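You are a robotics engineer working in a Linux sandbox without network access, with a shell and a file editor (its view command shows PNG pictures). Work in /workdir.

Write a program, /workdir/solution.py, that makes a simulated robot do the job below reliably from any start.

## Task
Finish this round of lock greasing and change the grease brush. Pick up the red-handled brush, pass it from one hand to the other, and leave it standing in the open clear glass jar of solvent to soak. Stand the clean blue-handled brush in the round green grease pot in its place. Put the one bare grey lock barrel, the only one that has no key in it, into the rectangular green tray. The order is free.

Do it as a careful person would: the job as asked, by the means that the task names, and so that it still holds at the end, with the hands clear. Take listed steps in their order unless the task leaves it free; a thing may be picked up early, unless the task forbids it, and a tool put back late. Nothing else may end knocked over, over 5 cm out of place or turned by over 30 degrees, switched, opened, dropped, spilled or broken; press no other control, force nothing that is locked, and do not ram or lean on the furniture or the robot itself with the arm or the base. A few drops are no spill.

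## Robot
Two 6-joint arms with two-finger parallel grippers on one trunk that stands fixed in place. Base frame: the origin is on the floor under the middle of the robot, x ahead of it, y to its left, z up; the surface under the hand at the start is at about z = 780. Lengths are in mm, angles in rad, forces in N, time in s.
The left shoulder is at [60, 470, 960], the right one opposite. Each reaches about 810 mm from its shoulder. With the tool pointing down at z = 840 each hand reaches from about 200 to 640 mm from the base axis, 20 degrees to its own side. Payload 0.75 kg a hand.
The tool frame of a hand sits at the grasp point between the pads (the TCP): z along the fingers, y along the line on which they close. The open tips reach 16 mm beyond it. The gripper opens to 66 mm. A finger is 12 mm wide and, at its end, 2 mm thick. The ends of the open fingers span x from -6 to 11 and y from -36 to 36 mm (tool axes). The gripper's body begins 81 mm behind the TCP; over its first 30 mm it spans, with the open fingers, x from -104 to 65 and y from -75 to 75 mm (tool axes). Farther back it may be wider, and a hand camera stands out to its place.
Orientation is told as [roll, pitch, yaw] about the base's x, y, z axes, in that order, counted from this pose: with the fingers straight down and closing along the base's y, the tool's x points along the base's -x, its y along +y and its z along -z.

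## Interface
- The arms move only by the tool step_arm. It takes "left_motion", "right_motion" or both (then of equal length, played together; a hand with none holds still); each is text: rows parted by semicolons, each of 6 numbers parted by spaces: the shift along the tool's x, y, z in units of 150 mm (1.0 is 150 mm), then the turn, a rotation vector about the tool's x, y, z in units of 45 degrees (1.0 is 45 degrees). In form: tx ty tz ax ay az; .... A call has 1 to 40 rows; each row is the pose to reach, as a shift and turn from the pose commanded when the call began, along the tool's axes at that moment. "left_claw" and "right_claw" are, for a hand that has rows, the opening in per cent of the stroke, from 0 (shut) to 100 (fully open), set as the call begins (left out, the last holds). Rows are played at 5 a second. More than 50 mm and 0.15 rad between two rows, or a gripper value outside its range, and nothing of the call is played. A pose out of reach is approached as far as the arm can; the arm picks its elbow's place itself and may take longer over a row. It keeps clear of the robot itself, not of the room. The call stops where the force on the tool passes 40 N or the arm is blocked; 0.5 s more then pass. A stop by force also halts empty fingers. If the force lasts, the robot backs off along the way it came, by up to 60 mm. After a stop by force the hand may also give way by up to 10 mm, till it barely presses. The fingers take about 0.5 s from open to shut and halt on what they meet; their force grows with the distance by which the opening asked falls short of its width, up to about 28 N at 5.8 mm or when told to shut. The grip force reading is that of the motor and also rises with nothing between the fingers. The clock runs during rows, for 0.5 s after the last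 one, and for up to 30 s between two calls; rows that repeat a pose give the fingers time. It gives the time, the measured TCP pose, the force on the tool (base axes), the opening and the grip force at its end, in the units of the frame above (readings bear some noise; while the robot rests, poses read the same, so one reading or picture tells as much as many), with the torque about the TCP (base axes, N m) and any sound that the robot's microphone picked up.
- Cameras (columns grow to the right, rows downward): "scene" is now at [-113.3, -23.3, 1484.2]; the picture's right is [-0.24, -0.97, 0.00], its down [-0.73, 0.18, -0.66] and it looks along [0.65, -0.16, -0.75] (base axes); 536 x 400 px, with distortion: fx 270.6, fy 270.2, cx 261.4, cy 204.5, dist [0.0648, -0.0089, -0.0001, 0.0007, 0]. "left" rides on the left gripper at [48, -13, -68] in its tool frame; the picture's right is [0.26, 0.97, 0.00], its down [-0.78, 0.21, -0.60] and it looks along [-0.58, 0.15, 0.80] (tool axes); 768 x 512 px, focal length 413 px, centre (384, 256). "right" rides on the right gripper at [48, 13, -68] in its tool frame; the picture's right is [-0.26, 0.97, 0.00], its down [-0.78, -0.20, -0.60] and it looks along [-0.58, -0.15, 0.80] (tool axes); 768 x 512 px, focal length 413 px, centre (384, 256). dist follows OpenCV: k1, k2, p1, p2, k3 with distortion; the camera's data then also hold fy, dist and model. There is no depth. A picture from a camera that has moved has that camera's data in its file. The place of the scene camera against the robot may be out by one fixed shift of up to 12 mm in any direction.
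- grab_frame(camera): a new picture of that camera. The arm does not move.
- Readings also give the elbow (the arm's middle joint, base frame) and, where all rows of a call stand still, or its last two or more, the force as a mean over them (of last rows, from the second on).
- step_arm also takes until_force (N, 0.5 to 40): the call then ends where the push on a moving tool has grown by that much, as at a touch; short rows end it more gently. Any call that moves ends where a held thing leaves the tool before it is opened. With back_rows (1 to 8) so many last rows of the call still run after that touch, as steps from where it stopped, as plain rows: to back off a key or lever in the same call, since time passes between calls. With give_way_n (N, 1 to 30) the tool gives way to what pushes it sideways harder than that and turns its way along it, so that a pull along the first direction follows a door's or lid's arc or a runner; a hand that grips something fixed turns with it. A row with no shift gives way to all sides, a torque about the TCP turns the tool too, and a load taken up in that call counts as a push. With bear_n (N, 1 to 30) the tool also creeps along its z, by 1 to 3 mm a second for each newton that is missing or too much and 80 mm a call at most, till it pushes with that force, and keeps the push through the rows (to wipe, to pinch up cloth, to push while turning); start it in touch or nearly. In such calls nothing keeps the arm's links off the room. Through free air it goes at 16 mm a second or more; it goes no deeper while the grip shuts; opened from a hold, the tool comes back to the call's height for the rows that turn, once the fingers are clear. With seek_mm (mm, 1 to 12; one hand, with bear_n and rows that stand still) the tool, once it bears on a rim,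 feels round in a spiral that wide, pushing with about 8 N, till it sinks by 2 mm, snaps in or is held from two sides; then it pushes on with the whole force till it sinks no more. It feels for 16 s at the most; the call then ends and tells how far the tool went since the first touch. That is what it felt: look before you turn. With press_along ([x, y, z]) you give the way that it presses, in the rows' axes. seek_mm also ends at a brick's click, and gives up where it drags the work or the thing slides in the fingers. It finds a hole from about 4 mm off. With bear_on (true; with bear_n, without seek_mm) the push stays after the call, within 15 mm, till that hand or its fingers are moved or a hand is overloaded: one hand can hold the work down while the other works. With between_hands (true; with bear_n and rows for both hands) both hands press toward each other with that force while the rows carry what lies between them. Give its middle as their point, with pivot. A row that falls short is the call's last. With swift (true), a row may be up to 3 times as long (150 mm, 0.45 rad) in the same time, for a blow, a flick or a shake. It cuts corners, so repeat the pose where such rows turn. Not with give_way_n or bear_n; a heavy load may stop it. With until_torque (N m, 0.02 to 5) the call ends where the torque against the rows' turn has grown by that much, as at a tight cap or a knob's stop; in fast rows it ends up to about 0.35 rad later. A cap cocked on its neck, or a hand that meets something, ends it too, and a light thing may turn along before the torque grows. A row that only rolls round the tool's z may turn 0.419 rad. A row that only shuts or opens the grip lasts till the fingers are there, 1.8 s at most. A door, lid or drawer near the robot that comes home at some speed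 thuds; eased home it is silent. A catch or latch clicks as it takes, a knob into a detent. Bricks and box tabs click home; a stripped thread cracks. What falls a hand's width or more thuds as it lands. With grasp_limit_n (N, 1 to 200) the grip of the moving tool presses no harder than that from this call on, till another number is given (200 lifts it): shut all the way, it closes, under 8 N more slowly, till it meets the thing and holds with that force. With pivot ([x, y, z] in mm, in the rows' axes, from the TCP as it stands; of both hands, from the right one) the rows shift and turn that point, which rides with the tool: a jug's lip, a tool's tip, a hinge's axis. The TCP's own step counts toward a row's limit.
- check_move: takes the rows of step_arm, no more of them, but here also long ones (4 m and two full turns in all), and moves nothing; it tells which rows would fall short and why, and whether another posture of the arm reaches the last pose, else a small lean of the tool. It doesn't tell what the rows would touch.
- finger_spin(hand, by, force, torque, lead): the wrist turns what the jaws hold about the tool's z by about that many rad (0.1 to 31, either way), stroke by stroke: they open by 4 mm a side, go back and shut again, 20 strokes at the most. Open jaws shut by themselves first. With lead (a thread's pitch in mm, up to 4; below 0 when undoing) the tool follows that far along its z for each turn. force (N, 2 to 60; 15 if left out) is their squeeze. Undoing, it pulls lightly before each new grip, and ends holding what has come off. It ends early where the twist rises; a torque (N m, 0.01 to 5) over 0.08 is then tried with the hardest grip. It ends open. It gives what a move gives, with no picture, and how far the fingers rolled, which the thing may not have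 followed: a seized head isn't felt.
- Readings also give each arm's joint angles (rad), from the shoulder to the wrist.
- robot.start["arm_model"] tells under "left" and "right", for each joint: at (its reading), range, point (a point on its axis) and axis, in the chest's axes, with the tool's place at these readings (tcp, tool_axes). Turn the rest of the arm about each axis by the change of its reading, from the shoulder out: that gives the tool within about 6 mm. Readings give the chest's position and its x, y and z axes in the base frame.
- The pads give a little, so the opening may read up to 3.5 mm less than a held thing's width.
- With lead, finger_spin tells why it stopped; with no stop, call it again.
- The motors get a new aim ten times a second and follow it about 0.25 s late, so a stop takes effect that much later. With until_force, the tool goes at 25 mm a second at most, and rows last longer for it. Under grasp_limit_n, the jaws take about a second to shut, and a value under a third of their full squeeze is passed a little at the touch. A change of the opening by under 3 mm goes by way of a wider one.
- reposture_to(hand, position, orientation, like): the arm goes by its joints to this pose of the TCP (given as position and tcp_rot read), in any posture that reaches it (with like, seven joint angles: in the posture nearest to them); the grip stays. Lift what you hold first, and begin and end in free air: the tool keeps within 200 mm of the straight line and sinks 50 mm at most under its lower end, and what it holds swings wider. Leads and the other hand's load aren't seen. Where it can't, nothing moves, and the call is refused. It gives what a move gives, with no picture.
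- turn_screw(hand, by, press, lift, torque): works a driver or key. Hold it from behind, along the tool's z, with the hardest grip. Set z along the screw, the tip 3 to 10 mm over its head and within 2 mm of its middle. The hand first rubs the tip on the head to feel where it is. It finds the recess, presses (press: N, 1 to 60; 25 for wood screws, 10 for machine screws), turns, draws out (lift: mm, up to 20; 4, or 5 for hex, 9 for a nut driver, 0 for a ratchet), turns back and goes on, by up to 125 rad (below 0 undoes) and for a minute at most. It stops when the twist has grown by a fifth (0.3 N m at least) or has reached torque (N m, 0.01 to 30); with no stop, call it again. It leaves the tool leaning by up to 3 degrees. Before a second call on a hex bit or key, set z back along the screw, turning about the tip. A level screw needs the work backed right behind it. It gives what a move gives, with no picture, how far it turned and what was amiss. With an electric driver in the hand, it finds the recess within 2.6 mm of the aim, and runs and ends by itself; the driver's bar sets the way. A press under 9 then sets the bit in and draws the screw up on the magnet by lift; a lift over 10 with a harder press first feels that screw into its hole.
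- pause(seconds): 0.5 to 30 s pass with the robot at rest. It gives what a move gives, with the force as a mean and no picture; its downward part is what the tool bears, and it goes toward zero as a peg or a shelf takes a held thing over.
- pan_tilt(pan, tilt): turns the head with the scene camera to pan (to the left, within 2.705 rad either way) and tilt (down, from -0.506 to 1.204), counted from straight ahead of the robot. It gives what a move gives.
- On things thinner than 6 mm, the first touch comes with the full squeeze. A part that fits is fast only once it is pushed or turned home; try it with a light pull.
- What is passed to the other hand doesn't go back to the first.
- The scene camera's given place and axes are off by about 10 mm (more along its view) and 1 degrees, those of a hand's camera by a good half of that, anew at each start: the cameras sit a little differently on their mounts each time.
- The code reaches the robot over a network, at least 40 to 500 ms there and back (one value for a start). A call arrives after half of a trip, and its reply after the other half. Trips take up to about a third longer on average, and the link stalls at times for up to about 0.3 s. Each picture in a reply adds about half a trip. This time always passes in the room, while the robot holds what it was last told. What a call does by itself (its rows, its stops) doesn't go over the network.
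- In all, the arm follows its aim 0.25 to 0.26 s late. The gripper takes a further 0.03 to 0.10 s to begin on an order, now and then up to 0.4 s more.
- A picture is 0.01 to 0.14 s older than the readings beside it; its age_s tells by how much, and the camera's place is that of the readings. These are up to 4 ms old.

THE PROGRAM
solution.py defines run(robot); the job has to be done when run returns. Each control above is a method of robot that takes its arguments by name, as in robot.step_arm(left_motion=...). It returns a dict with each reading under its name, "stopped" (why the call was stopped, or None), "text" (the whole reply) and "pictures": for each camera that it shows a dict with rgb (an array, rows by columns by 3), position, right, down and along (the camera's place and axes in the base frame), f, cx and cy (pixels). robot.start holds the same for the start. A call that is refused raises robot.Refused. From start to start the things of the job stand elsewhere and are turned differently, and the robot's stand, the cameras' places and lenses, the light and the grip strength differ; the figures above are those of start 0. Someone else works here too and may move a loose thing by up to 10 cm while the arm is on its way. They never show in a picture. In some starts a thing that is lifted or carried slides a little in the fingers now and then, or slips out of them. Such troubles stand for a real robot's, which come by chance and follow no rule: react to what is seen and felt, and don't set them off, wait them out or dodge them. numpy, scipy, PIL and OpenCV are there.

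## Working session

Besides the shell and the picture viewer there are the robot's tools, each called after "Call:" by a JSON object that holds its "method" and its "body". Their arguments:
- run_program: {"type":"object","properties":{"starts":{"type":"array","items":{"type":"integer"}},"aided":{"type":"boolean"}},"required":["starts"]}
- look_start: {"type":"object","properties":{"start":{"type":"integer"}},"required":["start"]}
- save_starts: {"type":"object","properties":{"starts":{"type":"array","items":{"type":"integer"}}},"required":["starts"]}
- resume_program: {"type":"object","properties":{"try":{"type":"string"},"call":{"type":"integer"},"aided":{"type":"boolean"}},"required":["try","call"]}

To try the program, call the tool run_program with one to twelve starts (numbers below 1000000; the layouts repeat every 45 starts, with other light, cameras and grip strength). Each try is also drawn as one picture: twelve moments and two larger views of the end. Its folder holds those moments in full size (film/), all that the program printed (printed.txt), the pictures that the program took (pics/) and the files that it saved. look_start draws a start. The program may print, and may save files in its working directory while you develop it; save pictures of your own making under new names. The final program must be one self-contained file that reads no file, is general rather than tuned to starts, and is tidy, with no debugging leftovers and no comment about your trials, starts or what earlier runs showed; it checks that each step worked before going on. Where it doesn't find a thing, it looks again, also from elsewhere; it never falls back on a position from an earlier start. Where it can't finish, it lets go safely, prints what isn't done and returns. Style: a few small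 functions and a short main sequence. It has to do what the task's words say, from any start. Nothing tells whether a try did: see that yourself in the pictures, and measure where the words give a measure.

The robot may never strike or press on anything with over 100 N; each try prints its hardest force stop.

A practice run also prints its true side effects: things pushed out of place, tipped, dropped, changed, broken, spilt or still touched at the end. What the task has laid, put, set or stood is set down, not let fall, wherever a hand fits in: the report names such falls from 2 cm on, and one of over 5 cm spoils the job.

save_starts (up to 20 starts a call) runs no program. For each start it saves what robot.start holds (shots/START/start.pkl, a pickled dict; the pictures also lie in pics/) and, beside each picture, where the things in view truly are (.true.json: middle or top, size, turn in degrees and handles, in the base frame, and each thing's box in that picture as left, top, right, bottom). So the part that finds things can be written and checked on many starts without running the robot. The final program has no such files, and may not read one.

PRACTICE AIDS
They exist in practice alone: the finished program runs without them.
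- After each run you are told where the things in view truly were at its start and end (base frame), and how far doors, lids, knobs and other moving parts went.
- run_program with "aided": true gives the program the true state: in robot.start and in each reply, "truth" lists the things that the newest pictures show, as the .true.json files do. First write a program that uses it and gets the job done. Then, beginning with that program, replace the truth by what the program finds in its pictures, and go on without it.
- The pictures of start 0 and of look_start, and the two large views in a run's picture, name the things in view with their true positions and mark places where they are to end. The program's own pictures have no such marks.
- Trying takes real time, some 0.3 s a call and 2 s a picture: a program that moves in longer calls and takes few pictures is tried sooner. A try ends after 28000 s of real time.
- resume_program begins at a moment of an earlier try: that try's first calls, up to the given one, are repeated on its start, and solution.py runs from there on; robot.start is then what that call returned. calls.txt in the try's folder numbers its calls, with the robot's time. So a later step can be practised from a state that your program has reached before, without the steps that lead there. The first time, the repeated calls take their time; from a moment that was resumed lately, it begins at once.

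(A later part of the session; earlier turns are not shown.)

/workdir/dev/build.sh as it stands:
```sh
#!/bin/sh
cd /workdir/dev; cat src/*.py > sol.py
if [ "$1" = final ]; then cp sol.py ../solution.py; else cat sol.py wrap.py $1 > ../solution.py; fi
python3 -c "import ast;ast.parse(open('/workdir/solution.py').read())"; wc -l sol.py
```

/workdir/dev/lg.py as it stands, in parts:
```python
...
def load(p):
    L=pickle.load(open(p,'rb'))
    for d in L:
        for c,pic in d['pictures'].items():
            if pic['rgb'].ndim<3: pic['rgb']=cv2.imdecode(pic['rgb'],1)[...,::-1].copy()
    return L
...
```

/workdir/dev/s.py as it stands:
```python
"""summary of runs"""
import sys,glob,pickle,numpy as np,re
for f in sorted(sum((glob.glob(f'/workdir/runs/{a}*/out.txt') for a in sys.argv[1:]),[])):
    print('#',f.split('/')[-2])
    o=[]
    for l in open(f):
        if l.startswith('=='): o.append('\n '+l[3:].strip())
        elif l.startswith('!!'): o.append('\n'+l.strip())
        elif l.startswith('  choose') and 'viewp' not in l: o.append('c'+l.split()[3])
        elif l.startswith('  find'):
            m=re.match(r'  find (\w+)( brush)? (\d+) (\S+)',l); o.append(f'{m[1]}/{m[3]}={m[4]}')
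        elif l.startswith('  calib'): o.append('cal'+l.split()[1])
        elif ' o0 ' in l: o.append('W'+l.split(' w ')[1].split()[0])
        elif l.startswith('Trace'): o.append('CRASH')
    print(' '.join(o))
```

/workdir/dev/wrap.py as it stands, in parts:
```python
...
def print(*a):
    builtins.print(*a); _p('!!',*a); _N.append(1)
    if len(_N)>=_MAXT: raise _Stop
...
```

```bash
cd /workdir/dev; cat src/c_arm.py src/d_plan.py
```

```text
# ---------------------------------------------------------------- moving

OPEN, EMPTY = 66, 0.7
SHOULDER_SAG = 6e-5  # rad by which a rising shoulder trails its aim, for each mm of reach
PINCH = np.array([2.5, 0, 10])  # where a thing sits between the fingertips, in the tool's axes
HAND_BOXES = np.array([[[-28, -76, -115], [32, 76, -72]], [[30, -26, -115], [65, 26, -58]],
                       [[-104, -26, -150], [0, 26, -83]], [[-37, -37, -235], [37, 37, -115]]])
FOREARM_BOX = np.array([[[-40, -40, 0], [40, 40, FOREARM]]])
BRUSH_BOXES = np.array([[[-BRUSH_LENGTH, -4, -4], [-135, 4, 4]], [[-135, -4, -4], [0, 4, 4]]])
BARREL_BOX = np.array([[[-16, -5, -5], [16, 5, 5]]])


def finger_boxes(opening):
    """The tapering fingers and the gap between them, as a stack of slices."""
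    slices = [(z, 0.33 * (21 - z)) for z in range(16, -72, -11)]
    return np.array([[[-3 - taper, -opening / 2 - 2 - taper, z - 11], [8.5 + taper, opening / 2 + 2 + taper, z]]
                     for z, taper in slices])


def box_points(pose, boxes, per_edge):
    grid = np.array(list(itertools.product(np.linspace(0, 1, per_edge), repeat=3)))[:, None]
    return apply(pose, (boxes[:, 0] + grid * (boxes[:, 1] - boxes[:, 0])).reshape(-1, 3))


def box_gap(pose, boxes, cloud):
    """The distance from the boxes to the nearest point of the cloud, up to 40."""
    local = apply(inv(pose), cloud)
    local = local[np.all((local > boxes.min(axis=(0, 1)) - 40) & (local < boxes.max(axis=(0, 1)) + 40), axis=1), None]
    return norm(np.maximum(np.maximum(boxes[:, 0] - local, local - boxes[:, 1]), 0), axis=2).min(initial=40)


def raised(pose, height):
    return shift(height * UP) @ pose


def backed(pose, way):
    return pose @ shift(-way * UP)


def between(start, end, spacing):
    """Poses along the straight way to `end`, at most `spacing` mm and 0.12 rad apart."""
    change = inv(start) @ end
    count = 1 + int(max(distance(start, end) / spacing, norm(rotvec(change)) / 0.12))
    return [start @ pose_of(part * change[:3, 3], Rotation.from_rotvec(part * rotvec(change)))
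            for part in np.arange(1, count + 1) / count]


def persist(move):
    """Give a harmless move more tries if it is stopped."""
    for _ in range(3):
        with suppress(Stopped):
            return move()
    return move()


class Arm(Kinematics):
    """One arm with its gripper and camera. Its methods take true poses."""

    def __init__(self, robot, name):
        super().__init__(name, robot.start)
        self.robot = robot
        self.home = self.joints_for(shift([250, -400 * self.side, 1100]) @ DOWN)
        self.load, self.hold = None, None  # the thing in the fingers, and its pose in the tool's axes
        self.hidden = 0  # for each pixel of the camera, how much more often than not the robot has filled it
        self.command = self.pose_in(robot.start)
        self.note(robot.start)

    def note(self, reply):
        self.reading, self.width = self.pose_in(reply), reply[self.name + "_width"]
        self.joints = self.read_joints(self.reading)

    @property
    def pose(self):
        return self.true_pose(self.joints)

    @property
    def is_stretched(self):
        """With the elbow nearly straight, joint friction alone can read as a force that stops the arm."""
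        return self.joints[2] < 1.1

    def parts(self, q, opening, working=False):
        """The arm's solid parts as (pose, boxes). At work, the part of a brush that goes into a vessel is left out."""
        tool = self.true_pose(q)
        parts = [(self.elbow(q), FOREARM_BOX), (tool, HAND_BOXES), (tool, finger_boxes(opening))]
        if self.load:
            parts.append((tool @ self.hold, BRUSH_BOXES[:1 if working else 2] if self.load in BRUSHES else BARREL_BOX))
        return parts

    def clearance(self, q, cloud, opening=None, working=False):
        """The room left to the bench and the cloud. At work, the fingers and the load may touch the bench."""
        parts = self.parts(q, opening or (self.width if self.load else OPEN), working)
        heights = [box_points(pose, boxes, 2)[:, 2].min() - BENCH for pose, boxes in parts[:2 if working else 4]]
        return min(heights + [box_gap(pose, boxes, cloud) for pose, boxes in parts])

    def look(self):
        return Shot(self, self.robot.grab_frame(camera=self.name)["pictures"][self.name])

    def play(self, commands, opening=None):
        """Send the poses as one call, and check that the arm got through them with its load."""
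        rows = [np.r_[row[:3, 3] / 150, rotvec(row) / np.radians(45)] for row in inv(self.command) @ commands]
        order = {self.name + "_motion": ";".join(" ".join(f"{value:.6f}" for value in row) for row in rows)}
        if opening is not None:
            order[self.name + "_claw"] = 100 * min(opening / OPEN, 1)
        try:
            reply = self.robot.step_arm(**order)
        except self.robot.Refused as refusal:
            raise Trouble(f"the {self.name} arm's move was refused ({refusal})") from None
        self.note(reply)
        stopped = reply["stopped"] or "as far as the arm can" in reply["text"]
        self.command = self.reading if stopped else commands[-1]
        if self.load and self.width < EMPTY:
            lost, self.load = self.load, None
            raise Trouble(f"the {lost} slipped out of the {self.name} hand")
        if stopped:
            raise Stopped(f"the {self.name} arm was stopped")

    def follow(self, path):
        stops = [self.command] + [self.read_pose(q) for q in path + path[-1:]]
        commands = [pose for start, end in zip(stops, stops[1:]) for pose in between(start, end, 45)]
        for first in range(0, len(commands), 24):
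            self.play(commands[first:first + 24], None if self.load else OPEN)

    def glide(self, pose, opening=None):
        self.play(between(self.command, self.read_pose(self.joints_for(pose)), 20), opening)

    def creep(self, pose):
        """Go slowly to the pose, in steps that each aim past their goal by as much as the soft joints trail.

        The shoulder sticks the most, so each step first takes up its play in the way that it is to turn.
        """
        for step in between(self.pose, pose, 14):
            aim, change = self.read_joints(self.command), self.joints_for(step) - self.joints
            sag = norm((backed(step, 150)[:3, 3] - self.shoulder)[:2]) * SHOULDER_SAG
            aim[1] = min(aim[1], self.joints[1] - sag) if change[1] < 0 else max(aim[1], self.joints[1] + 0.005)
            start = self.read_pose(aim)
            self.play(between(self.command, start, 40) + between(start, self.read_pose(aim + change), 6))

    def press_down(self, pose, depths):
        """Sink by these depths below the pose until something holds the hand up; then ease off."""
        with suppress(Stopped):
            for depth in depths:
                self.creep(raised(pose, -depth))
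                shortfall = self.pose[2, 3] - pose[2, 3] + depth
                if shortfall > 2 and depth > depths[0]:
                    self.play([raised(self.command, shortfall)])
                    break
        if self.pose[2, 3] - pose[2, 3] > 14:
            raise Trouble(f"something is in the {self.name} hand's way")

    def withdraw(self, just_clear, well_clear):
        persist(lambda: self.creep(just_clear))
        persist(lambda: self.glide(well_clear))

    def set_fingers(self, opening):
        persist(lambda: self.play([self.command] * 3, opening))

    def grip(self, name, pose, opening):
        """Shut the fingers on the thing that lies at `pose`; open them again unless their width fits it."""
        local = inv(self.pose) @ pose
        if abs(local[1, 0]) > 0.85:
            width = 33
        else:
            local, width = frame(local[:3, 3] * [1, 0, 1], local[:3, 0] * [1, 0, 1], UP), 6.5 if name in BRUSHES else 13
        with suppress(Stopped):
            self.set_fingers(0)
        if not max(width - 6, EMPTY) < self.width < width + 3:
            self.release(opening)
            raise Trouble(f"the {self.name} hand missed the {name}")
        self.load, self.hold = name, local

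    def release(self, opening):
        self.set_fingers(self.width + 6)
        self.load = None
        if opening > self.width + 3:
            self.set_fingers(opening)


# ---------------------------------------------------------------- ways to do things
# Each of these yields options (cost, pose to come from, pose to work at, finger opening).

SURVEY = [((340, -220, 1060), 0, 0), ((360, -40, 1040), 0, 0), ((470, -70, 1010), -55, 50),
          ((470, -90, 1020), -90, 10), ((470, -220, 1020), 80, 0), ((490, -130, 1010), 150, 50)]


def turned(axis, degrees):
    return turn(axis, np.radians(degrees))


def survey_views(arm, view, aside):
    """A view (place, yaw, lean) of the right hand, mirrored for the left, or a higher one nearby."""
    place, yaw, lean = view
    for back, up in itertools.product(range(0, 121, 20), range(0, 121, 40)):
        position = (place + aside + [-back, -back, up]) * [1, arm.side, 1]
        pose = shift(position) @ turned("z", yaw * arm.side) @ turned("y", lean) @ DOWN
        yield (back + up) / 8, pose, pose, OPEN


def viewpoints(arm, target, best_way):
    """Poses that show the target between the open fingers, best seen along or against `best_way`."""
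    for heading, lean, gap in itertools.product(range(-120, 121, 15), range(-20, 31, 10), range(270, 631, 60)):
        aimed = turned("z", heading) @ turned("y", -lean) @ DOWN
        pose = shift(target) @ aimed @ shift(-apply(arm.mount, gap * UP))
        yield abs(gap - 390) / 10 - 60 * abs((pose @ arm.mount)[:3, 2] @ best_way), pose, pose, OPEN


def pinching(cost, pose, opening):
    """The option that brings the pinch point down to `pose`."""
    tool = pose @ shift(-PINCH)
    return cost, raised(tool, 30) @ shift([25, 0, -65]), tool, opening


def brush_grasps(brush, from_tip):
    level = frame(brush[:3, 3], brush[:3, 0], -UP)
    for slide, pitch, roll in itertools.product((0, -10, 10, -20), range(-30, 37, 6), range(-24, 25, 6)):
        pose = level @ shift(-(from_tip + slide) * AHEAD) @ turned("x", roll) @ turned("y", pitch)
        awkward = 6 * max(-18 - pitch, 0)  # fingers that point away from the bristles can hardly stand the brush up
        yield pinching(abs(slide) + abs(pitch) + roll**2 / 2 + awkward, pose, 32)


def barrel_grasps(barrel):
    """From end to end, or by its sides, where fingers that shut askew turn it into line."""
    skews = (0, -15, 15, -30, 30, -40, 40, 90)
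    for spin, skew, pitch, roll in itertools.product((0, 180), skews, range(-45, 46, 5), range(-20, 21, 5)):
        cost, opening = (10 + roll**2 / 2, 52) if skew == 90 else (1.5 * abs(skew) + roll**2 / 5, 36)
        pose = barrel @ turned("z", spin + skew) @ DOWN @ turned("x", roll) @ turned("y", pitch)
        yield pinching(cost + abs(pitch), pose, opening)


def set_downs(arm, spots, lifts):
    """Bring the load down on one of the (cost, place) spots, or to a lift above it."""
    for (cost, spot), lift, lean, spin in itertools.product(spots, lifts, range(0, 71, 5), range(0, 360, 45)):
        x, y, _ = spot - arm.shoulder
        leaning = turn("z", np.arctan2(y, x)) @ turned("y", -lean) @ turned("z", spin)
        option = pinching(cost + lean + 3 * lift, shift(spot + (8 + lift) * UP) @ leaning @ DOWN, arm.width + 6)
        yield option[0] + 40 * abs((option[2] @ arm.hold)[2, 0]), *option[1:]


def tray_spots(tray):
    return [((abs(x) + abs(y)) / 4, apply(tray, [x, y, 3])) for x in range(-42, 43, 14) for y in range(-24, 25, 12)]


def takings(giver_pose, hold):
    """Take the brush from across the giving hand, nearer to the end of its handle."""
    level = frame(hold[:3, 3], hold[:3, 0], UP)
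    from_tip = (hold[:3, 3] - PINCH) @ hold[:3, 0]
    for gap, angle in itertools.product((50, 60), range(120, 241, 15)):
        pose = giver_pose @ level @ shift(-(from_tip + gap) * AHEAD) @ turned("x", angle) @ shift([-PINCH[0], 0, -4])
        yield abs(from_tip + gap - 160) / 3 - abs(angle - 180) / 6, backed(pose, 100), pose, OPEN


def offerings(giver, taker):
    """Hold the brush out level between the arms, where the other hand can take it."""
    for x, y, z, heading in itertools.product((400, 340), (-60, 0, -120), (930, 980, 1030), range(0, 360, 30)):
        axis = turned("z", heading)[:3, 0]
        across = np.cross(UP, axis) * np.sign(axis[0]) * giver.side
        pose = frame([x, y, z], axis, np.sqrt(3) * across - UP)
        if any(taker.slack(near, at) > 0.15 for _, near, at, _ in takings(pose, giver.hold)):
            yield (400 - x + abs(y + 60) + z - 930) / 10 + 20 * abs(axis[1]), pose, pose, OPEN


def standings(arm, vessel, place):
    """Bring the brush in by the middle of the mouth, leaning as it will rest: from one wall to the far rim."""
    other_hands_view = unit(place[:3, 3] - [350, 80 * arm.side, 1000])
    for heading, spin in itertools.product(range(-180, 180, 10), range(-90, 91, 15)):
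        floor = raised(shift(place[:3, 3]), 5) @ turned("z", heading * arm.side)
        tool = turned("y", 90 + LEAN[vessel]) @ turned("x", spin) @ inv(arm.hold)
        near, at = (floor @ shift(tip) @ tool for tip in ((HEIGHT[vessel] + 45) * UP, -TIP_OFFSET[vessel] * AHEAD))
        yield abs(heading) / 8 + abs(spin) / 6 - 40 * abs(at[:3, 1] @ other_hands_view), near, at, OPEN


def middle(name, pose):
    return outline(name, pose).mean(axis=0)


def outline(name, pose):
    """Points on a thing, to keep clear of."""
    if name in BRUSHES:
        return apply(pose, np.outer(np.arange(-BRUSH_LENGTH, 1, 9), AHEAD))
    if name == "barrel":
        return box_points(pose, BARREL_BOX, 2)
    angles = np.linspace(0, 2 * np.pi, 64, endpoint=False)
    ring = np.c_[np.cos(angles), np.sin(angles)]
    ring = ring * RADIUS[name] if name in RADIUS else ring / abs(ring).max(axis=1, keepdims=True) * (TRAY_HALF - 3)
    return apply(pose, [[x, y, z] for x, y in ring for z in range(HEIGHT[name], 0, -20)])
```

```bash
cd /workdir/dev; cat src/e_job.py; cat wrap.py; cat s.sh
```

```text
# ---------------------------------------------------------------- the workplace

class Workplace:
    """Both arms, and what the pictures have told about the bench."""

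    def __init__(self, robot):
        self.robot, self.arms = robot, [Arm(robot, "left"), Arm(robot, "right")]
        self.places, self.free_spots = {}, []
        self.clutter = map_points(np.ones(MAP_SIZE[::-1] // 30), BENCH + 130, 30)  # until it is seen
        self.surveys, self.surveyed, self.calibrated = 0, None, False
        self.passed_to, self.pick_ups, self.done = {}, Counter(), set()

    def other(self, arm):
        return self.arms[arm is self.arms[0]]

    def holder(self, name):
        return next((arm for arm in self.arms if arm.load == name), None)

    def where(self, name):
        arm = self.holder(name)
        if not arm and name not in self.places:
            raise Trouble(f"the {name} is not to be seen")
        return arm.pose @ arm.hold if arm else self.places[name]

    def span(self, arm, name):
        return norm(self.where(name)[:2, 3] - arm.shoulder[:2])

    def obstacles(self, arm, but=None):
        other = self.other(arm)
        things = [outline(name, self.where(name)) for name in self.places if name not in (but, arm.load)]
        body = [box_points(pose, boxes, 5) for pose, boxes in other.parts(other.joints, other.width)[:3]]
        return np.vstack([self.clutter] + things + body)

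    def choose(self, arm, options, but=None):
        """The cheapest option, counting strain, tight room and long ways; its cost is inf if there is none."""
        cloud, best = self.obstacles(arm, but), (np.inf, None, None, None)
        for cost, near, at, opening in sorted(options, key=lambda option: option[0]):
            slack = arm.slack(near, at) if cost < best[0] else 0
            if slack <= 0:
                continue
            q = arm.joints_for(near)
            cost += 2 / (slack + 0.03) + 3 * abs(q - arm.joints).max()
            if cost < best[0]:
                room = min(arm.clearance(arm.joints_for(at), cloud, opening, working=True), arm.clearance(q, cloud), 30)
                cost += 150 / room - 5 if room > 1 else np.inf
            if cost < best[0]:
                best = cost, near, at, opening
        return best

    def route(self, arm, goal):
        """A path of joint readings to the goal, over the top of whatever is in the way."""
        cloud, start = self.obstacles(arm), arm.read_joints(arm.command)
        enough = min(30, arm.clearance(start, cloud), arm.clearance(goal, cloud)) - 3
        best_room, best_path = -np.inf, None
        for via, lift in itertools.product(([], [arm.home]), (0, 0.12, 0.25, 0.45)):
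            stops = [start] + [q - [0, lift, 0, 0, 0, 0] for q in [start, *via, goal]] + [goal]
            path = [q for a, b in zip(stops, stops[1:])
                    for q in np.linspace(a, b, 1 + int(np.ceil(norm((b - a) * [14, 14, 14, 9, 9, 9]))))[1:]] or [goal]
            room = min(arm.clearance(q, cloud) for q in path)
            if room > best_room:
                best_room, best_path = room, path
            if room >= enough:
                break
        if best_room < min(enough, 8):
            raise Trouble(f"the {arm.name} arm has no clear way")
        return best_path

    def travel(self, arm, goal):
        try:
            arm.follow(self.route(arm, goal))
        except Stopped:
            if not arm.is_stretched:
                raise
            arm.follow(self.route(arm, goal))

    def go(self, arm, options, but=None):
        """Travel to the best option's first pose; give back that pose, its second one and its opening."""
        cost, *option = self.choose(arm, options, but)
        if np.isinf(cost):
            raise Trouble(f"the {arm.name} hand has no reach or room for its next step")
        self.travel(arm, arm.joints_for(option[0]))
        return option

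    def close_in(self, arm, options, drift, but=None):
        """As go, but look again on arrival, and follow until things stay where they were seen."""
        self.go(arm, options(), but)
        for _ in range(4):
            steady = drift() < 12
            option = self.go(arm, options(), but)
            if steady:
                return option
        raise Trouble("things keep moving")

    def park(self, *arms):
        for arm in arms or self.arms:
            self.travel(arm, arm.home)

    def survey(self):
        """Look over the whole bench with both hands, each time from a little elsewhere."""
        aside = apply(turn("z", 2.4 * self.surveys), 30 * AHEAD) * (self.surveys > 0)
        self.surveys, shots = self.surveys + 1, []
        self.park()
        overview = self.overview()
        for arm in self.arms:
            for view in SURVEY:
                if np.isfinite(self.choose(arm, survey_views(arm, view, aside))[0]):
                    self.go(arm, survey_views(arm, view, aside))
                    shots.append(arm.look())
            self.park(arm)
        self.calibrated = self.calibrated or calibrate(self.arms, shots) > 200
        self.take_stock(shots)
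        self.surveyed = overview

    def take_stock(self, shots):
        """Find the job's things, the free spots and whatever else stands on the bench."""
        for name in BRUSHES + VESSELS:
            self.record(name, *find(shots, name))
        self.free_spots, self.clutter = find_free_spots(shots), find_clutter(shots)
        for name in set(VESSELS) & set(self.places):
            local = abs(apply(inv(self.places[name]), self.clutter)[:, :2])
            self.clutter = self.clutter[np.any(local > RADIUS.get(name, TRAY_HALF) + 15, axis=1)]
        if "barrel" in self.done:
            self.record("barrel", *find(shots, "barrel", self.places["barrel"]))
        elif not self.holder("barrel"):
            self.record("barrel", *self.seek_barrel(shots))

    def record(self, name, score, pose):
        if score > (0.48 if name in BRUSHES else 0.58):
            self.places[name] = pose
        elif name not in self.done and not self.holder(name):
            self.places.pop(name, None)

    def seek_barrel(self, shots):
        """A half-hidden barrel with a key can pass for the bare one, so a doubtful match gets a closer look."""
        for _ in range(2):
            score, pose = find(shots, "barrel")
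            if score > 0.67:
                return score, pose
            arm = min(self.arms, key=lambda each: norm(each.shoulder - pose[:3, 3]))
            shots.append(self.watch(arm, pose[:3, 3], UP))
            self.park(arm)
        return find(shots, "barrel")

    def overview(self):
        return self.robot.grab_frame(camera="scene")["pictures"]["scene"]["rgb"]

    def update(self):
        """Survey the bench unless the head's camera shows it as it was at the last survey."""
        if self.surveyed is None or differ(self.surveyed, self.overview()):
            self.survey()

    def watch(self, arm, target, best_way):
        self.go(arm, viewpoints(arm, target, best_way))
        return arm.look()

    def refind(self, name, shots):
        """Find a thing again in new shots; tell how far off it is. A brush's shift along itself matters less."""
        old, arm = self.where(name), self.holder(name)
        if arm:
            arm.hold = inv(arm.pose) @ find_held_brush(shots, name, old, apply(arm.pose, PINCH))
        else:
            score, pose = find(shots, name, old)
            if score < 0.35 or distance(pose, old) > (150 if score > 0.55 else 20):
                raise Trouble(f"the {name} is not seen where it was")
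            self.places[name] = pose
        return norm((inv(old) @ self.where(name))[:3, 3] * [0.3 if name in BRUSHES else 1, 1, 1])


# ---------------------------------------------------------------- the job

def grasps(work, name, from_tip):
    return brush_grasps(work.where(name), from_tip) if name in BRUSHES else barrel_grasps(work.where(name))


def descend(arm, pose, depths, opening=None):
    arm.glide(raised(pose, 40), opening)
    arm.glide(raised(pose, 18))
    arm.press_down(pose, depths)


def ascend(arm, way_out):
    arm.withdraw(raised(arm.pose, 41), raised(way_out, 15))


def pick_up_cost(work, arm, name, from_tip=None):
    """What it takes this hand to pick the thing up; each earlier try of its own counts against it."""
    return work.choose(arm, grasps(work, name, from_tip), but=name)[0] + 25 * work.pick_ups[arm, name]


def pick_up(work, arm, name, from_tip=None):
    work.pick_ups[arm, name] += 1
    near, at, opening = work.close_in(arm, lambda: grasps(work, name, from_tip),
                                      lambda: work.refind(name, [arm.look()]), but=name)
    try:
        descend(arm, at, (-5, 3, 9), opening)
        if abs(at[2, 1]) > 0.15:  # the lower fingertip holds a canted hand up until it is nearly shut
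            arm.set_fingers(opening - 14)
            arm.press_down(at, (0, 4))
        arm.grip(name, work.where(name), opening)
    finally:
        ascend(arm, near)


def set_down(work, arm, option):
    near, at, opening = option
    try:
        descend(arm, at, (-6, 3, 8) if apply(at, PINCH)[2] < BENCH + 13 else (-6, 0))
        work.places[arm.load] = work.where(arm.load)
        arm.release(opening)
    finally:
        ascend(arm, near)


def lay_on_bench(work, arm):
    """Lay the load on a free spot that the other hand reaches too."""
    shoulders = np.array([each.shoulder[:2] for each in work.arms])
    spots = [(norm(shoulders - spot[:2], axis=1).max() / 4 + abs(spot[0] - 420) / 5, spot) for spot in work.free_spots]
    spots.sort(key=lambda spot: spot[0])
    name = arm.load
    set_down(work, arm, work.go(arm, set_downs(arm, spots[:40], [0])))
    work.refind(name, [work.watch(arm, middle(name, work.where(name)), UP)])


def hand_over(work, giver):
    """Pass the brush to the other hand; the first lets go only once the second has it."""
    taker, name = work.other(giver), giver.load
    work.park(taker)
    work.go(giver, offerings(giver, taker))
    near, at, _ = work.close_in(taker, lambda: takings(giver.pose, giver.hold),
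                                lambda: work.refind(name, [taker.look()]), but=name)
    try:
        taker.glide(backed(at, 40))
        taker.creep(backed(at, 15))
        taker.creep(at)
        taker.grip(name, work.where(name), OPEN)
    except Trouble:
        taker.glide(near)
        raise
    giver.release(OPEN)
    work.passed_to[name] = taker
    giver.withdraw(backed(giver.pose, 13), backed(giver.pose, 90))
    work.park(giver)
    return taker


def stand_in(work, arm, vessel):
    """Stand the held brush in the vessel while the other hand's camera watches."""
    name, watcher = arm.load, work.other(arm)

    def drift(shot=None):
        shot = shot or work.watch(watcher, (work.where(vessel) + 2 * arm.pose)[:3, 3] / 3, arm.pose[:3, 1])
        return max(work.refind(vessel, [shot]), work.refind(name, [shot]))

    def drawn_out(pose, way):
        return pose @ shift(-way * arm.hold[:3, 0])

    near, at, _ = work.close_in(arm, lambda: standings(arm, vessel, work.where(vessel)), drift)
    goal = inv(work.where(vessel)) @ at @ arm.hold
    try:
        arm.glide(raised(near, -30))
        arm.creep(raised(near, -58))
        arm.creep(raised(drawn_out(at, 24), 8))
        if drift(watcher.look()) > 20:
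            raise Trouble(f"the {name} is not where it should be in the {vessel}")
        at = work.where(vessel) @ goal @ inv(arm.hold)
        arm.creep(drawn_out(at, 13))
        arm.press_down(at, (0,))
        work.places[name] = work.where(name)
        arm.release(OPEN)
    finally:
        arm.withdraw(*((near, near) if arm.load else (backed(arm.pose, 40), backed(arm.pose, 90))))
    shots = [watcher.look(), arm.look()]
    work.park(watcher)
    work.refind(name, shots + [work.watch(arm, work.where(vessel)[:3, 3] + 100 * UP, UP)])


def put_in_tray(work, arm):
    """Set the held barrel down in the tray while the other hand's camera watches."""
    def look():
        return [work.watch(work.other(arm), work.where("tray")[:3, 3], UP)]

    option = work.close_in(arm, lambda: tray_options(work, arm), lambda: work.refind("tray", look()))
    set_down(work, arm, option)
    work.park()
    shots = [work.watch(arm, work.where("barrel")[:3, 3], UP)]
    work.refind("tray", shots)
    work.refind("barrel", shots)


def tray_options(work, arm):
    return set_downs(arm, tray_spots(work.where("tray")), (0, 5, 10, 15, 25, 35))


def move_barrel(work, name, vessel):
    """Take the barrel to the tray, by way of the bench's middle if no one hand reaches both."""
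    def suits_tray(arm):
        return work.span(arm, vessel) < max(700, work.span(work.other(arm), vessel) + 10)

    arm = work.holder(name)
    if not arm:
        arm = min(work.arms, key=lambda each: pick_up_cost(work, each, name) - 45 * suits_tray(each))
        pick_up(work, arm, name)
    if suits_tray(arm):
        put_in_tray(work, arm)
    else:
        lay_on_bench(work, arm)


def move_brush(work, name, vessel):
    """Take a brush to its vessel. The red one changes hands on the way, the blue one only if it has to."""
    def must_pass(arm):
        too_far = work.span(arm, vessel) > max(740, work.span(work.other(arm), vessel))
        return work.passed_to.get(name) is not arm and (name == "red brush" or too_far)

    def from_tip(arm):
        return 110 if must_pass(arm) else 155

    def effort(arm):
        last = work.other(arm) if must_pass(arm) else arm
        stretch = max(work.span(last, vessel) - 680, 0)
        detour = 30 * must_pass(arm) + 1000 * (work.passed_to.get(name, arm) is not arm)
        return pick_up_cost(work, arm, name, from_tip(arm)) + stretch + detour

    arm = work.holder(name)
    if not arm:
        arm = min(work.arms, key=effort)
        pick_up(work, arm, name, from_tip(arm))
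    stand_in(work, hand_over(work, arm) if must_pass(arm) else arm, vessel)


def is_inside(work, name, vessel):
    """Whether the thing was last seen resting in the vessel."""
    if work.holder(name) or not {name, vessel} <= set(work.places):
        return False
    point, axis = (inv(work.places[vessel]) @ work.places[name])[:3, [3, 0]].T
    if vessel == "tray":
        return np.all(abs(point[:2]) < TRAY_HALF - 5)
    at_rim = point + axis * (HEIGHT[vessel] - point[2]) / min(axis[2], -0.01)
    return axis[2] < -0.5 and point[2] < 35 and norm(at_rim[:2]) < RADIUS[vessel] + 5


def achieve(work, move, name, vessel):
    """Move a thing into its vessel; after any trouble, look over the bench anew and go on."""
    for _ in range(7):
        try:
            work.update()
            for arm in work.arms:
                if arm.load not in (None, name):
                    lay_on_bench(work, arm)
            if not is_inside(work, name, vessel):
                move(work, name, vessel)
                work.park()
            if is_inside(work, name, vessel):
                work.done.add(name)
                return
        except Trouble as trouble:
            print(f"Looking again: {trouble}.")
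            work.surveyed = None
    let_go(work)


def let_go(work):
    """Lay down whatever is still held, and clear the hands away."""
    for arm in work.arms:
        try:
            if arm.load:
                lay_on_bench(work, arm)
            work.park(arm)
        except Trouble as trouble:
            print(f"Could not clear the {arm.name} hand: {trouble}.")


def run(robot):
    work = Workplace(robot)
    steps = [(move_barrel, "barrel", "tray"), (move_brush, "red brush", "jar"), (move_brush, "blue brush", "pot")]
    for move, name, vessel in steps:
        achieve(work, move, name, vessel)
    for _, name, vessel in steps:
        if not is_inside(work, name, vessel):
            print(f"Not done: the {name} is not in the {vessel}.")


# ======================= development logging only
import pickle, time, traceback, builtins
_TN={'red brush':'grease brush','blue brush':'clean brush','jar':'wash jar','pot':'grease pot','tray':'parts tray','barrel':'lock barrel'}
_out=None;_LOG=[];_TR={};_W=[]
np.set_printoptions(precision=1,suppress=True,linewidth=220)
def _p(*a):
    global _out
    if _out is None: _out=open('out.txt','w')
    _out.write(' '.join(str(x) for x in a)+'\n'); _out.flush()
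_N=[]
class _Stop(Exception): pass
def print(*a):
    builtins.print(*a); _p('!!',*a); _N.append(1)
    if len(_N)>=_MAXT: raise _Stop
_MAXT=9
def _tp(n):
    t=_TR.get(_TN[n]); return t and (t['centre'],t['yaw'],t['tilt'],t['foot_top_z'])
def _d(P): return None if P is None else f'{P[:3,3]} x{P[:3,0]*10} z{P[:3,2]*10}'
class _Robot:
    def __init__(s,robot): s.r=robot; s.start=robot.start; s.Refused=robot.Refused; s.rec('start',{},robot.start)
    def rec(s,name,kw,r):
        d={k:v for k,v in r.items() if k!='pictures'}
        d['pictures']={c:{k:(v if k!='rgb' else cv2.imencode('.jpg',v[...,::-1],[1,97,cv2.IMWRITE_JPEG_SAMPLING_FACTOR,cv2.IMWRITE_JPEG_SAMPLING_FACTOR_444])[1]) for k,v in p.items()} for c,p in r.get('pictures',{}).items()}
        d['call']=name; d['kw']=kw
        if _W: d['arms']={a.name:(a.error.copy(),a.load,a.hold,a.joints) for a in _W[0].arms}; d['places']=dict(_W[0].places)
        _LOG.append(d)
        for t in r.get('truth') or []:
            if t['name']!='parts tray' or abs(t['centre'][0]%50-15)>0.5 or t['centre'][1]<300: _TR[t['name']]=t
    def __getattr__(s,name):
        def f(**kw):
            r=getattr(s.r,name)(**kw); s.rec(name,kw,r)
            if name=='grab_frame': _p(len(_LOG)-1,'PIC',kw['camera'])
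            return r
        return f
def _hook(owner,name,after=None,before=None):
    g=globals(); f=getattr(owner,name) if owner else g[name]
    def w(*a,**k):
        if before: before(*a,**k)
        r=None;t=time.process_time()
        try: r=f(*a,**k); return r
        finally:
            _hook.dt=time.process_time()-t
            if after: after(r,*a,**k)
    setattr(owner,name,w) if owner else g.__setitem__(name,w)
def _play(r,a,commands,opening=None,**k):
    d=_LOG[-1];h=a.name
    if 'time_s' not in d: return
    low=min(apply(a.pose,[x,y*a.width/2,16])[2] for x in (-3,8.5) for y in (-1,1))-BENCH
    ex=[l for l in d['text'].split('\n') if not l.startswith(('time_s','left_','right_','chest','head','left joints','right joints','stopped in','stops so far'))]
    _p(len(_LOG)-1,h[0],f"t{d['time_s']} n{len(commands)}",'' if opening is None else f'o{opening:.0f}',a.pose[:3,3],f'low{low:.1f} lag',a.reading[:3,3]-a.command[:3,3],f'{np.degrees(norm(rotvec(inv(a.command)@a.reading))):.1f}','F',np.array(d[h+'_ft_force']).round(),'w',a.width,'TOUCH' if r else (d['stopped'] or ''),k or '',ex or '',_tp(a.load) if a.load else '')
_hook(Arm,'play',_play)
def _found(r,shots,name,*a,**k):
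    if r: _p('  find',name,len(shots),round(r[0],2),None if r[1] is None else (apply(r[1],[-130.5*(name in BRUSHES),0,0]),round(np.degrees(np.arctan2(r[1][1,0],r[1][0,0]))),round(np.degrees(np.arcsin(-r[1][2,0])))),'true',_tp(name),f'{_hook.dt:.1f}s')
_hook(None,'find_brush',_found);_hook(None,'find_shape',_found)
_hook(None,'calibrate',lambda r,arms,shots:_p('  calibrate',r,*[(np.degrees(a.error[:6]),a.error[6:12],np.degrees(a.error[12:])) for a in arms]))
_hook(Workplace,'__init__',lambda r,w,robot:_W.append(w))
_hook(Workplace,'choose',lambda r,w,a,o,*_,**k:getattr(o,'__name__','')=='survey_views' or r and _p('  choose',a.name,getattr(o,'__name__',''),round(r[0],1),_d(r[2]),r[3],f'{_hook.dt:.1f}s'))
_hook(Workplace,'refind',lambda r,w,n,s:w.holder(n) and _p('  hold',_d(w.holder(n).hold)))
for _n in ('pick_up','hand_over','stand_in','put_in_tray','lay_on_bench'):
    _hook(None,_n,before=lambda w,a,*r,_n=_n:_p('==',_n,a.name,*r))
def _dif(r,a,b):
    ch=cv2.GaussianBlur(np.log((b+30.)/(a+30.)),(0,0),1); m=abs(ch-np.median(ch,axis=(0,1))).max(2)>0.1
    _p('== differ',r,max(k for k in range(1,40,2) if k==1 or opened(m,k).any()))
_hook(None,'differ',_dif)
_run=run
def run(robot):
    try: _run(_Robot(robot))
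    except _Stop: pass
    except Exception: _p(traceback.format_exc()); raise
    finally:
        pickle.dump(_LOG,open('log.pkl','wb'))
        if _W: pickle.dump((_W[0].clutter,_W[0].free_spots),open('clutter.pkl','wb'))
cd /workdir/dev; python3 s.py $* | grep -v "^ *$" | cut -c1-170 | awk '/^#/{printf "\n"} {printf "%s;", $0}' | sed 's/pick_up/PU/g;s/hand_over/HO/g;s/stand_in/SI/g;s/put_in_tray/PT/g;s/ brush//g;s/right/R/g;s/left/L/g;s/[a-z]*\/[0-9]*=0//g;s/\(c-\?[0-9]*\)\.[0-9]/\1/g'; echo
grep -l "heard" $(for a in $*; do ls /workdir/runs/$a*/out.txt; done)
```

```bash
cd /workdir/dev; ./build.sh; cat w1.py | head -40; cat > w9.py <<'E'
import pickle,numpy as np,glob
rows=[]
for s in list(range(1000,1020))+[45,46,47,49,90,135]:
    d=pickle.load(open(f'/workdir/shots/{s}/start.pkl','rb'))
    r=[]
    for c in ('left','right'):
        im=d['pictures'][c]['rgb']
        r.append((round(float((im>248).any(2).mean()),2),np.percentile(im.reshape(-1,3),75,axis=0).astype(int).tolist()))
    print(s,s%45,r)
E
python3 w9.py
```

```text
1128 sol.py
from rl import *
def stats(rgb):
    im=cv2.GaussianBlur(rgb.astype(np.float32),(0,0),0.8); lv=im.sum(2); lo,hi=np.percentile(lv[lv>0.7*np.percentile(lv,98)],[30,80]); m=(lo<=lv)&(lv<=hi)
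    noise=np.std((rgb-im)[cv2.erode(m.astype(np.uint8),np.ones((3,3)))>0])
    return np.median(im[m],axis=0).round().astype(int),(im.max(2)>251)[lv>0.7*np.percentile(lv,98)].mean(),noise
if __name__=='__main__':
  seen={}
  for f in sorted(glob.glob('/workdir/runs/0[12]*/clutter.pkl')):
    n=f.split('/')[-2]
    if n>='015': seen[int(n.split('start')[1])]=n
  rows=[]
  for k,n in seen.items():
    R=Run(n)
    for h,i in (('left',3),('right',9)):
        w,c,no=stats(dec(R.L[R.pics[i]]['pictures'][h])['rgb']); w0,c0,n0=stats(R.start['pictures'][h]['rgb']); rows.append((w.max(),round(c,2),n,h[0],w,w0,round(c0,2),round(float(no),1)))
  rows.sort(key=lambda r:r[:2])
  for r in rows[:5]+rows[-12:]: print(*r)
  print(len(rows))
1000 10 [(0.0, [169, 169, 163]), (0.0, [195, 192, 188])]
1001 11 [(0.0, [210, 197, 183]), (0.0, [197, 189, 176])]
1002 12 [(0.0, [211, 207, 195]), (0.32, [252, 245, 232])]
1003 13 [(0.0, [217, 207, 194]), (0.0, [217, 208, 195])]
1004 14 [(0.0, [204, 192, 169]), (0.0, [209, 195, 176])]
1005 15 [(0.0, [190, 185, 176]), (0.0, [198, 194, 185])]
1006 16 [(0.0, [230, 225, 217]), (0.0, [210, 207, 198])]
1007 17 [(0.0, [208, 194, 175]), (0.0, [215, 206, 190])]
1008 18 [(0.0, [203, 198, 185]), (0.0, [190, 184, 171])]
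1009 19 [(0.0, [207, 199, 187]), (0.0, [221, 223, 214])]
1010 20 [(0.0, [210, 206, 194]), (0.0, [202, 191, 177])]
1011 21 [(0.09, [237, 239, 235]), (0.0, [217, 224, 221])]
1012 22 [(0.0, [194, 184, 165]), (0.0, [192, 179, 158])]
1013 23 [(0.0, [199, 186, 174]), (0.0, [221, 195, 174])]
1014 24 [(0.0, [204, 198, 177]), (0.0, [201, 193, 174])]
1015 25 [(0.0, [192, 185, 177]), (0.0, [204, 195, 186])]
1016 26 [(0.0, [176, 169, 155]), (0.0, [198, 189, 172])]
1017 27 [(0.0, [197, 191, 182]), (0.0, [190, 191, 185])]
1018 28 [(0.0, [209, 206, 200]), (0.0, [193, 187, 179])]
1019 29 [(0.0, [180, 171, 157]), (0.0, [211, 204, 197])]
45 0 [(0.0, [199, 198, 189]), (0.0, [220, 216, 206])]
46 1 [(0.0, [194, 196, 193]), (0.01, [216, 225, 223])]
47 2 [(0.0, [201, 196, 186]), (0.0, [202, 199, 191])]
49 4 [(0.0, [224, 218, 213]), (0.0, [223, 208, 196])]
90 0 [(0.08, [231, 217, 199]), (0.0, [222, 217, 198])]
135 0 [(0.18, [232, 239, 235]), (0.0, [221, 214, 207])]
```

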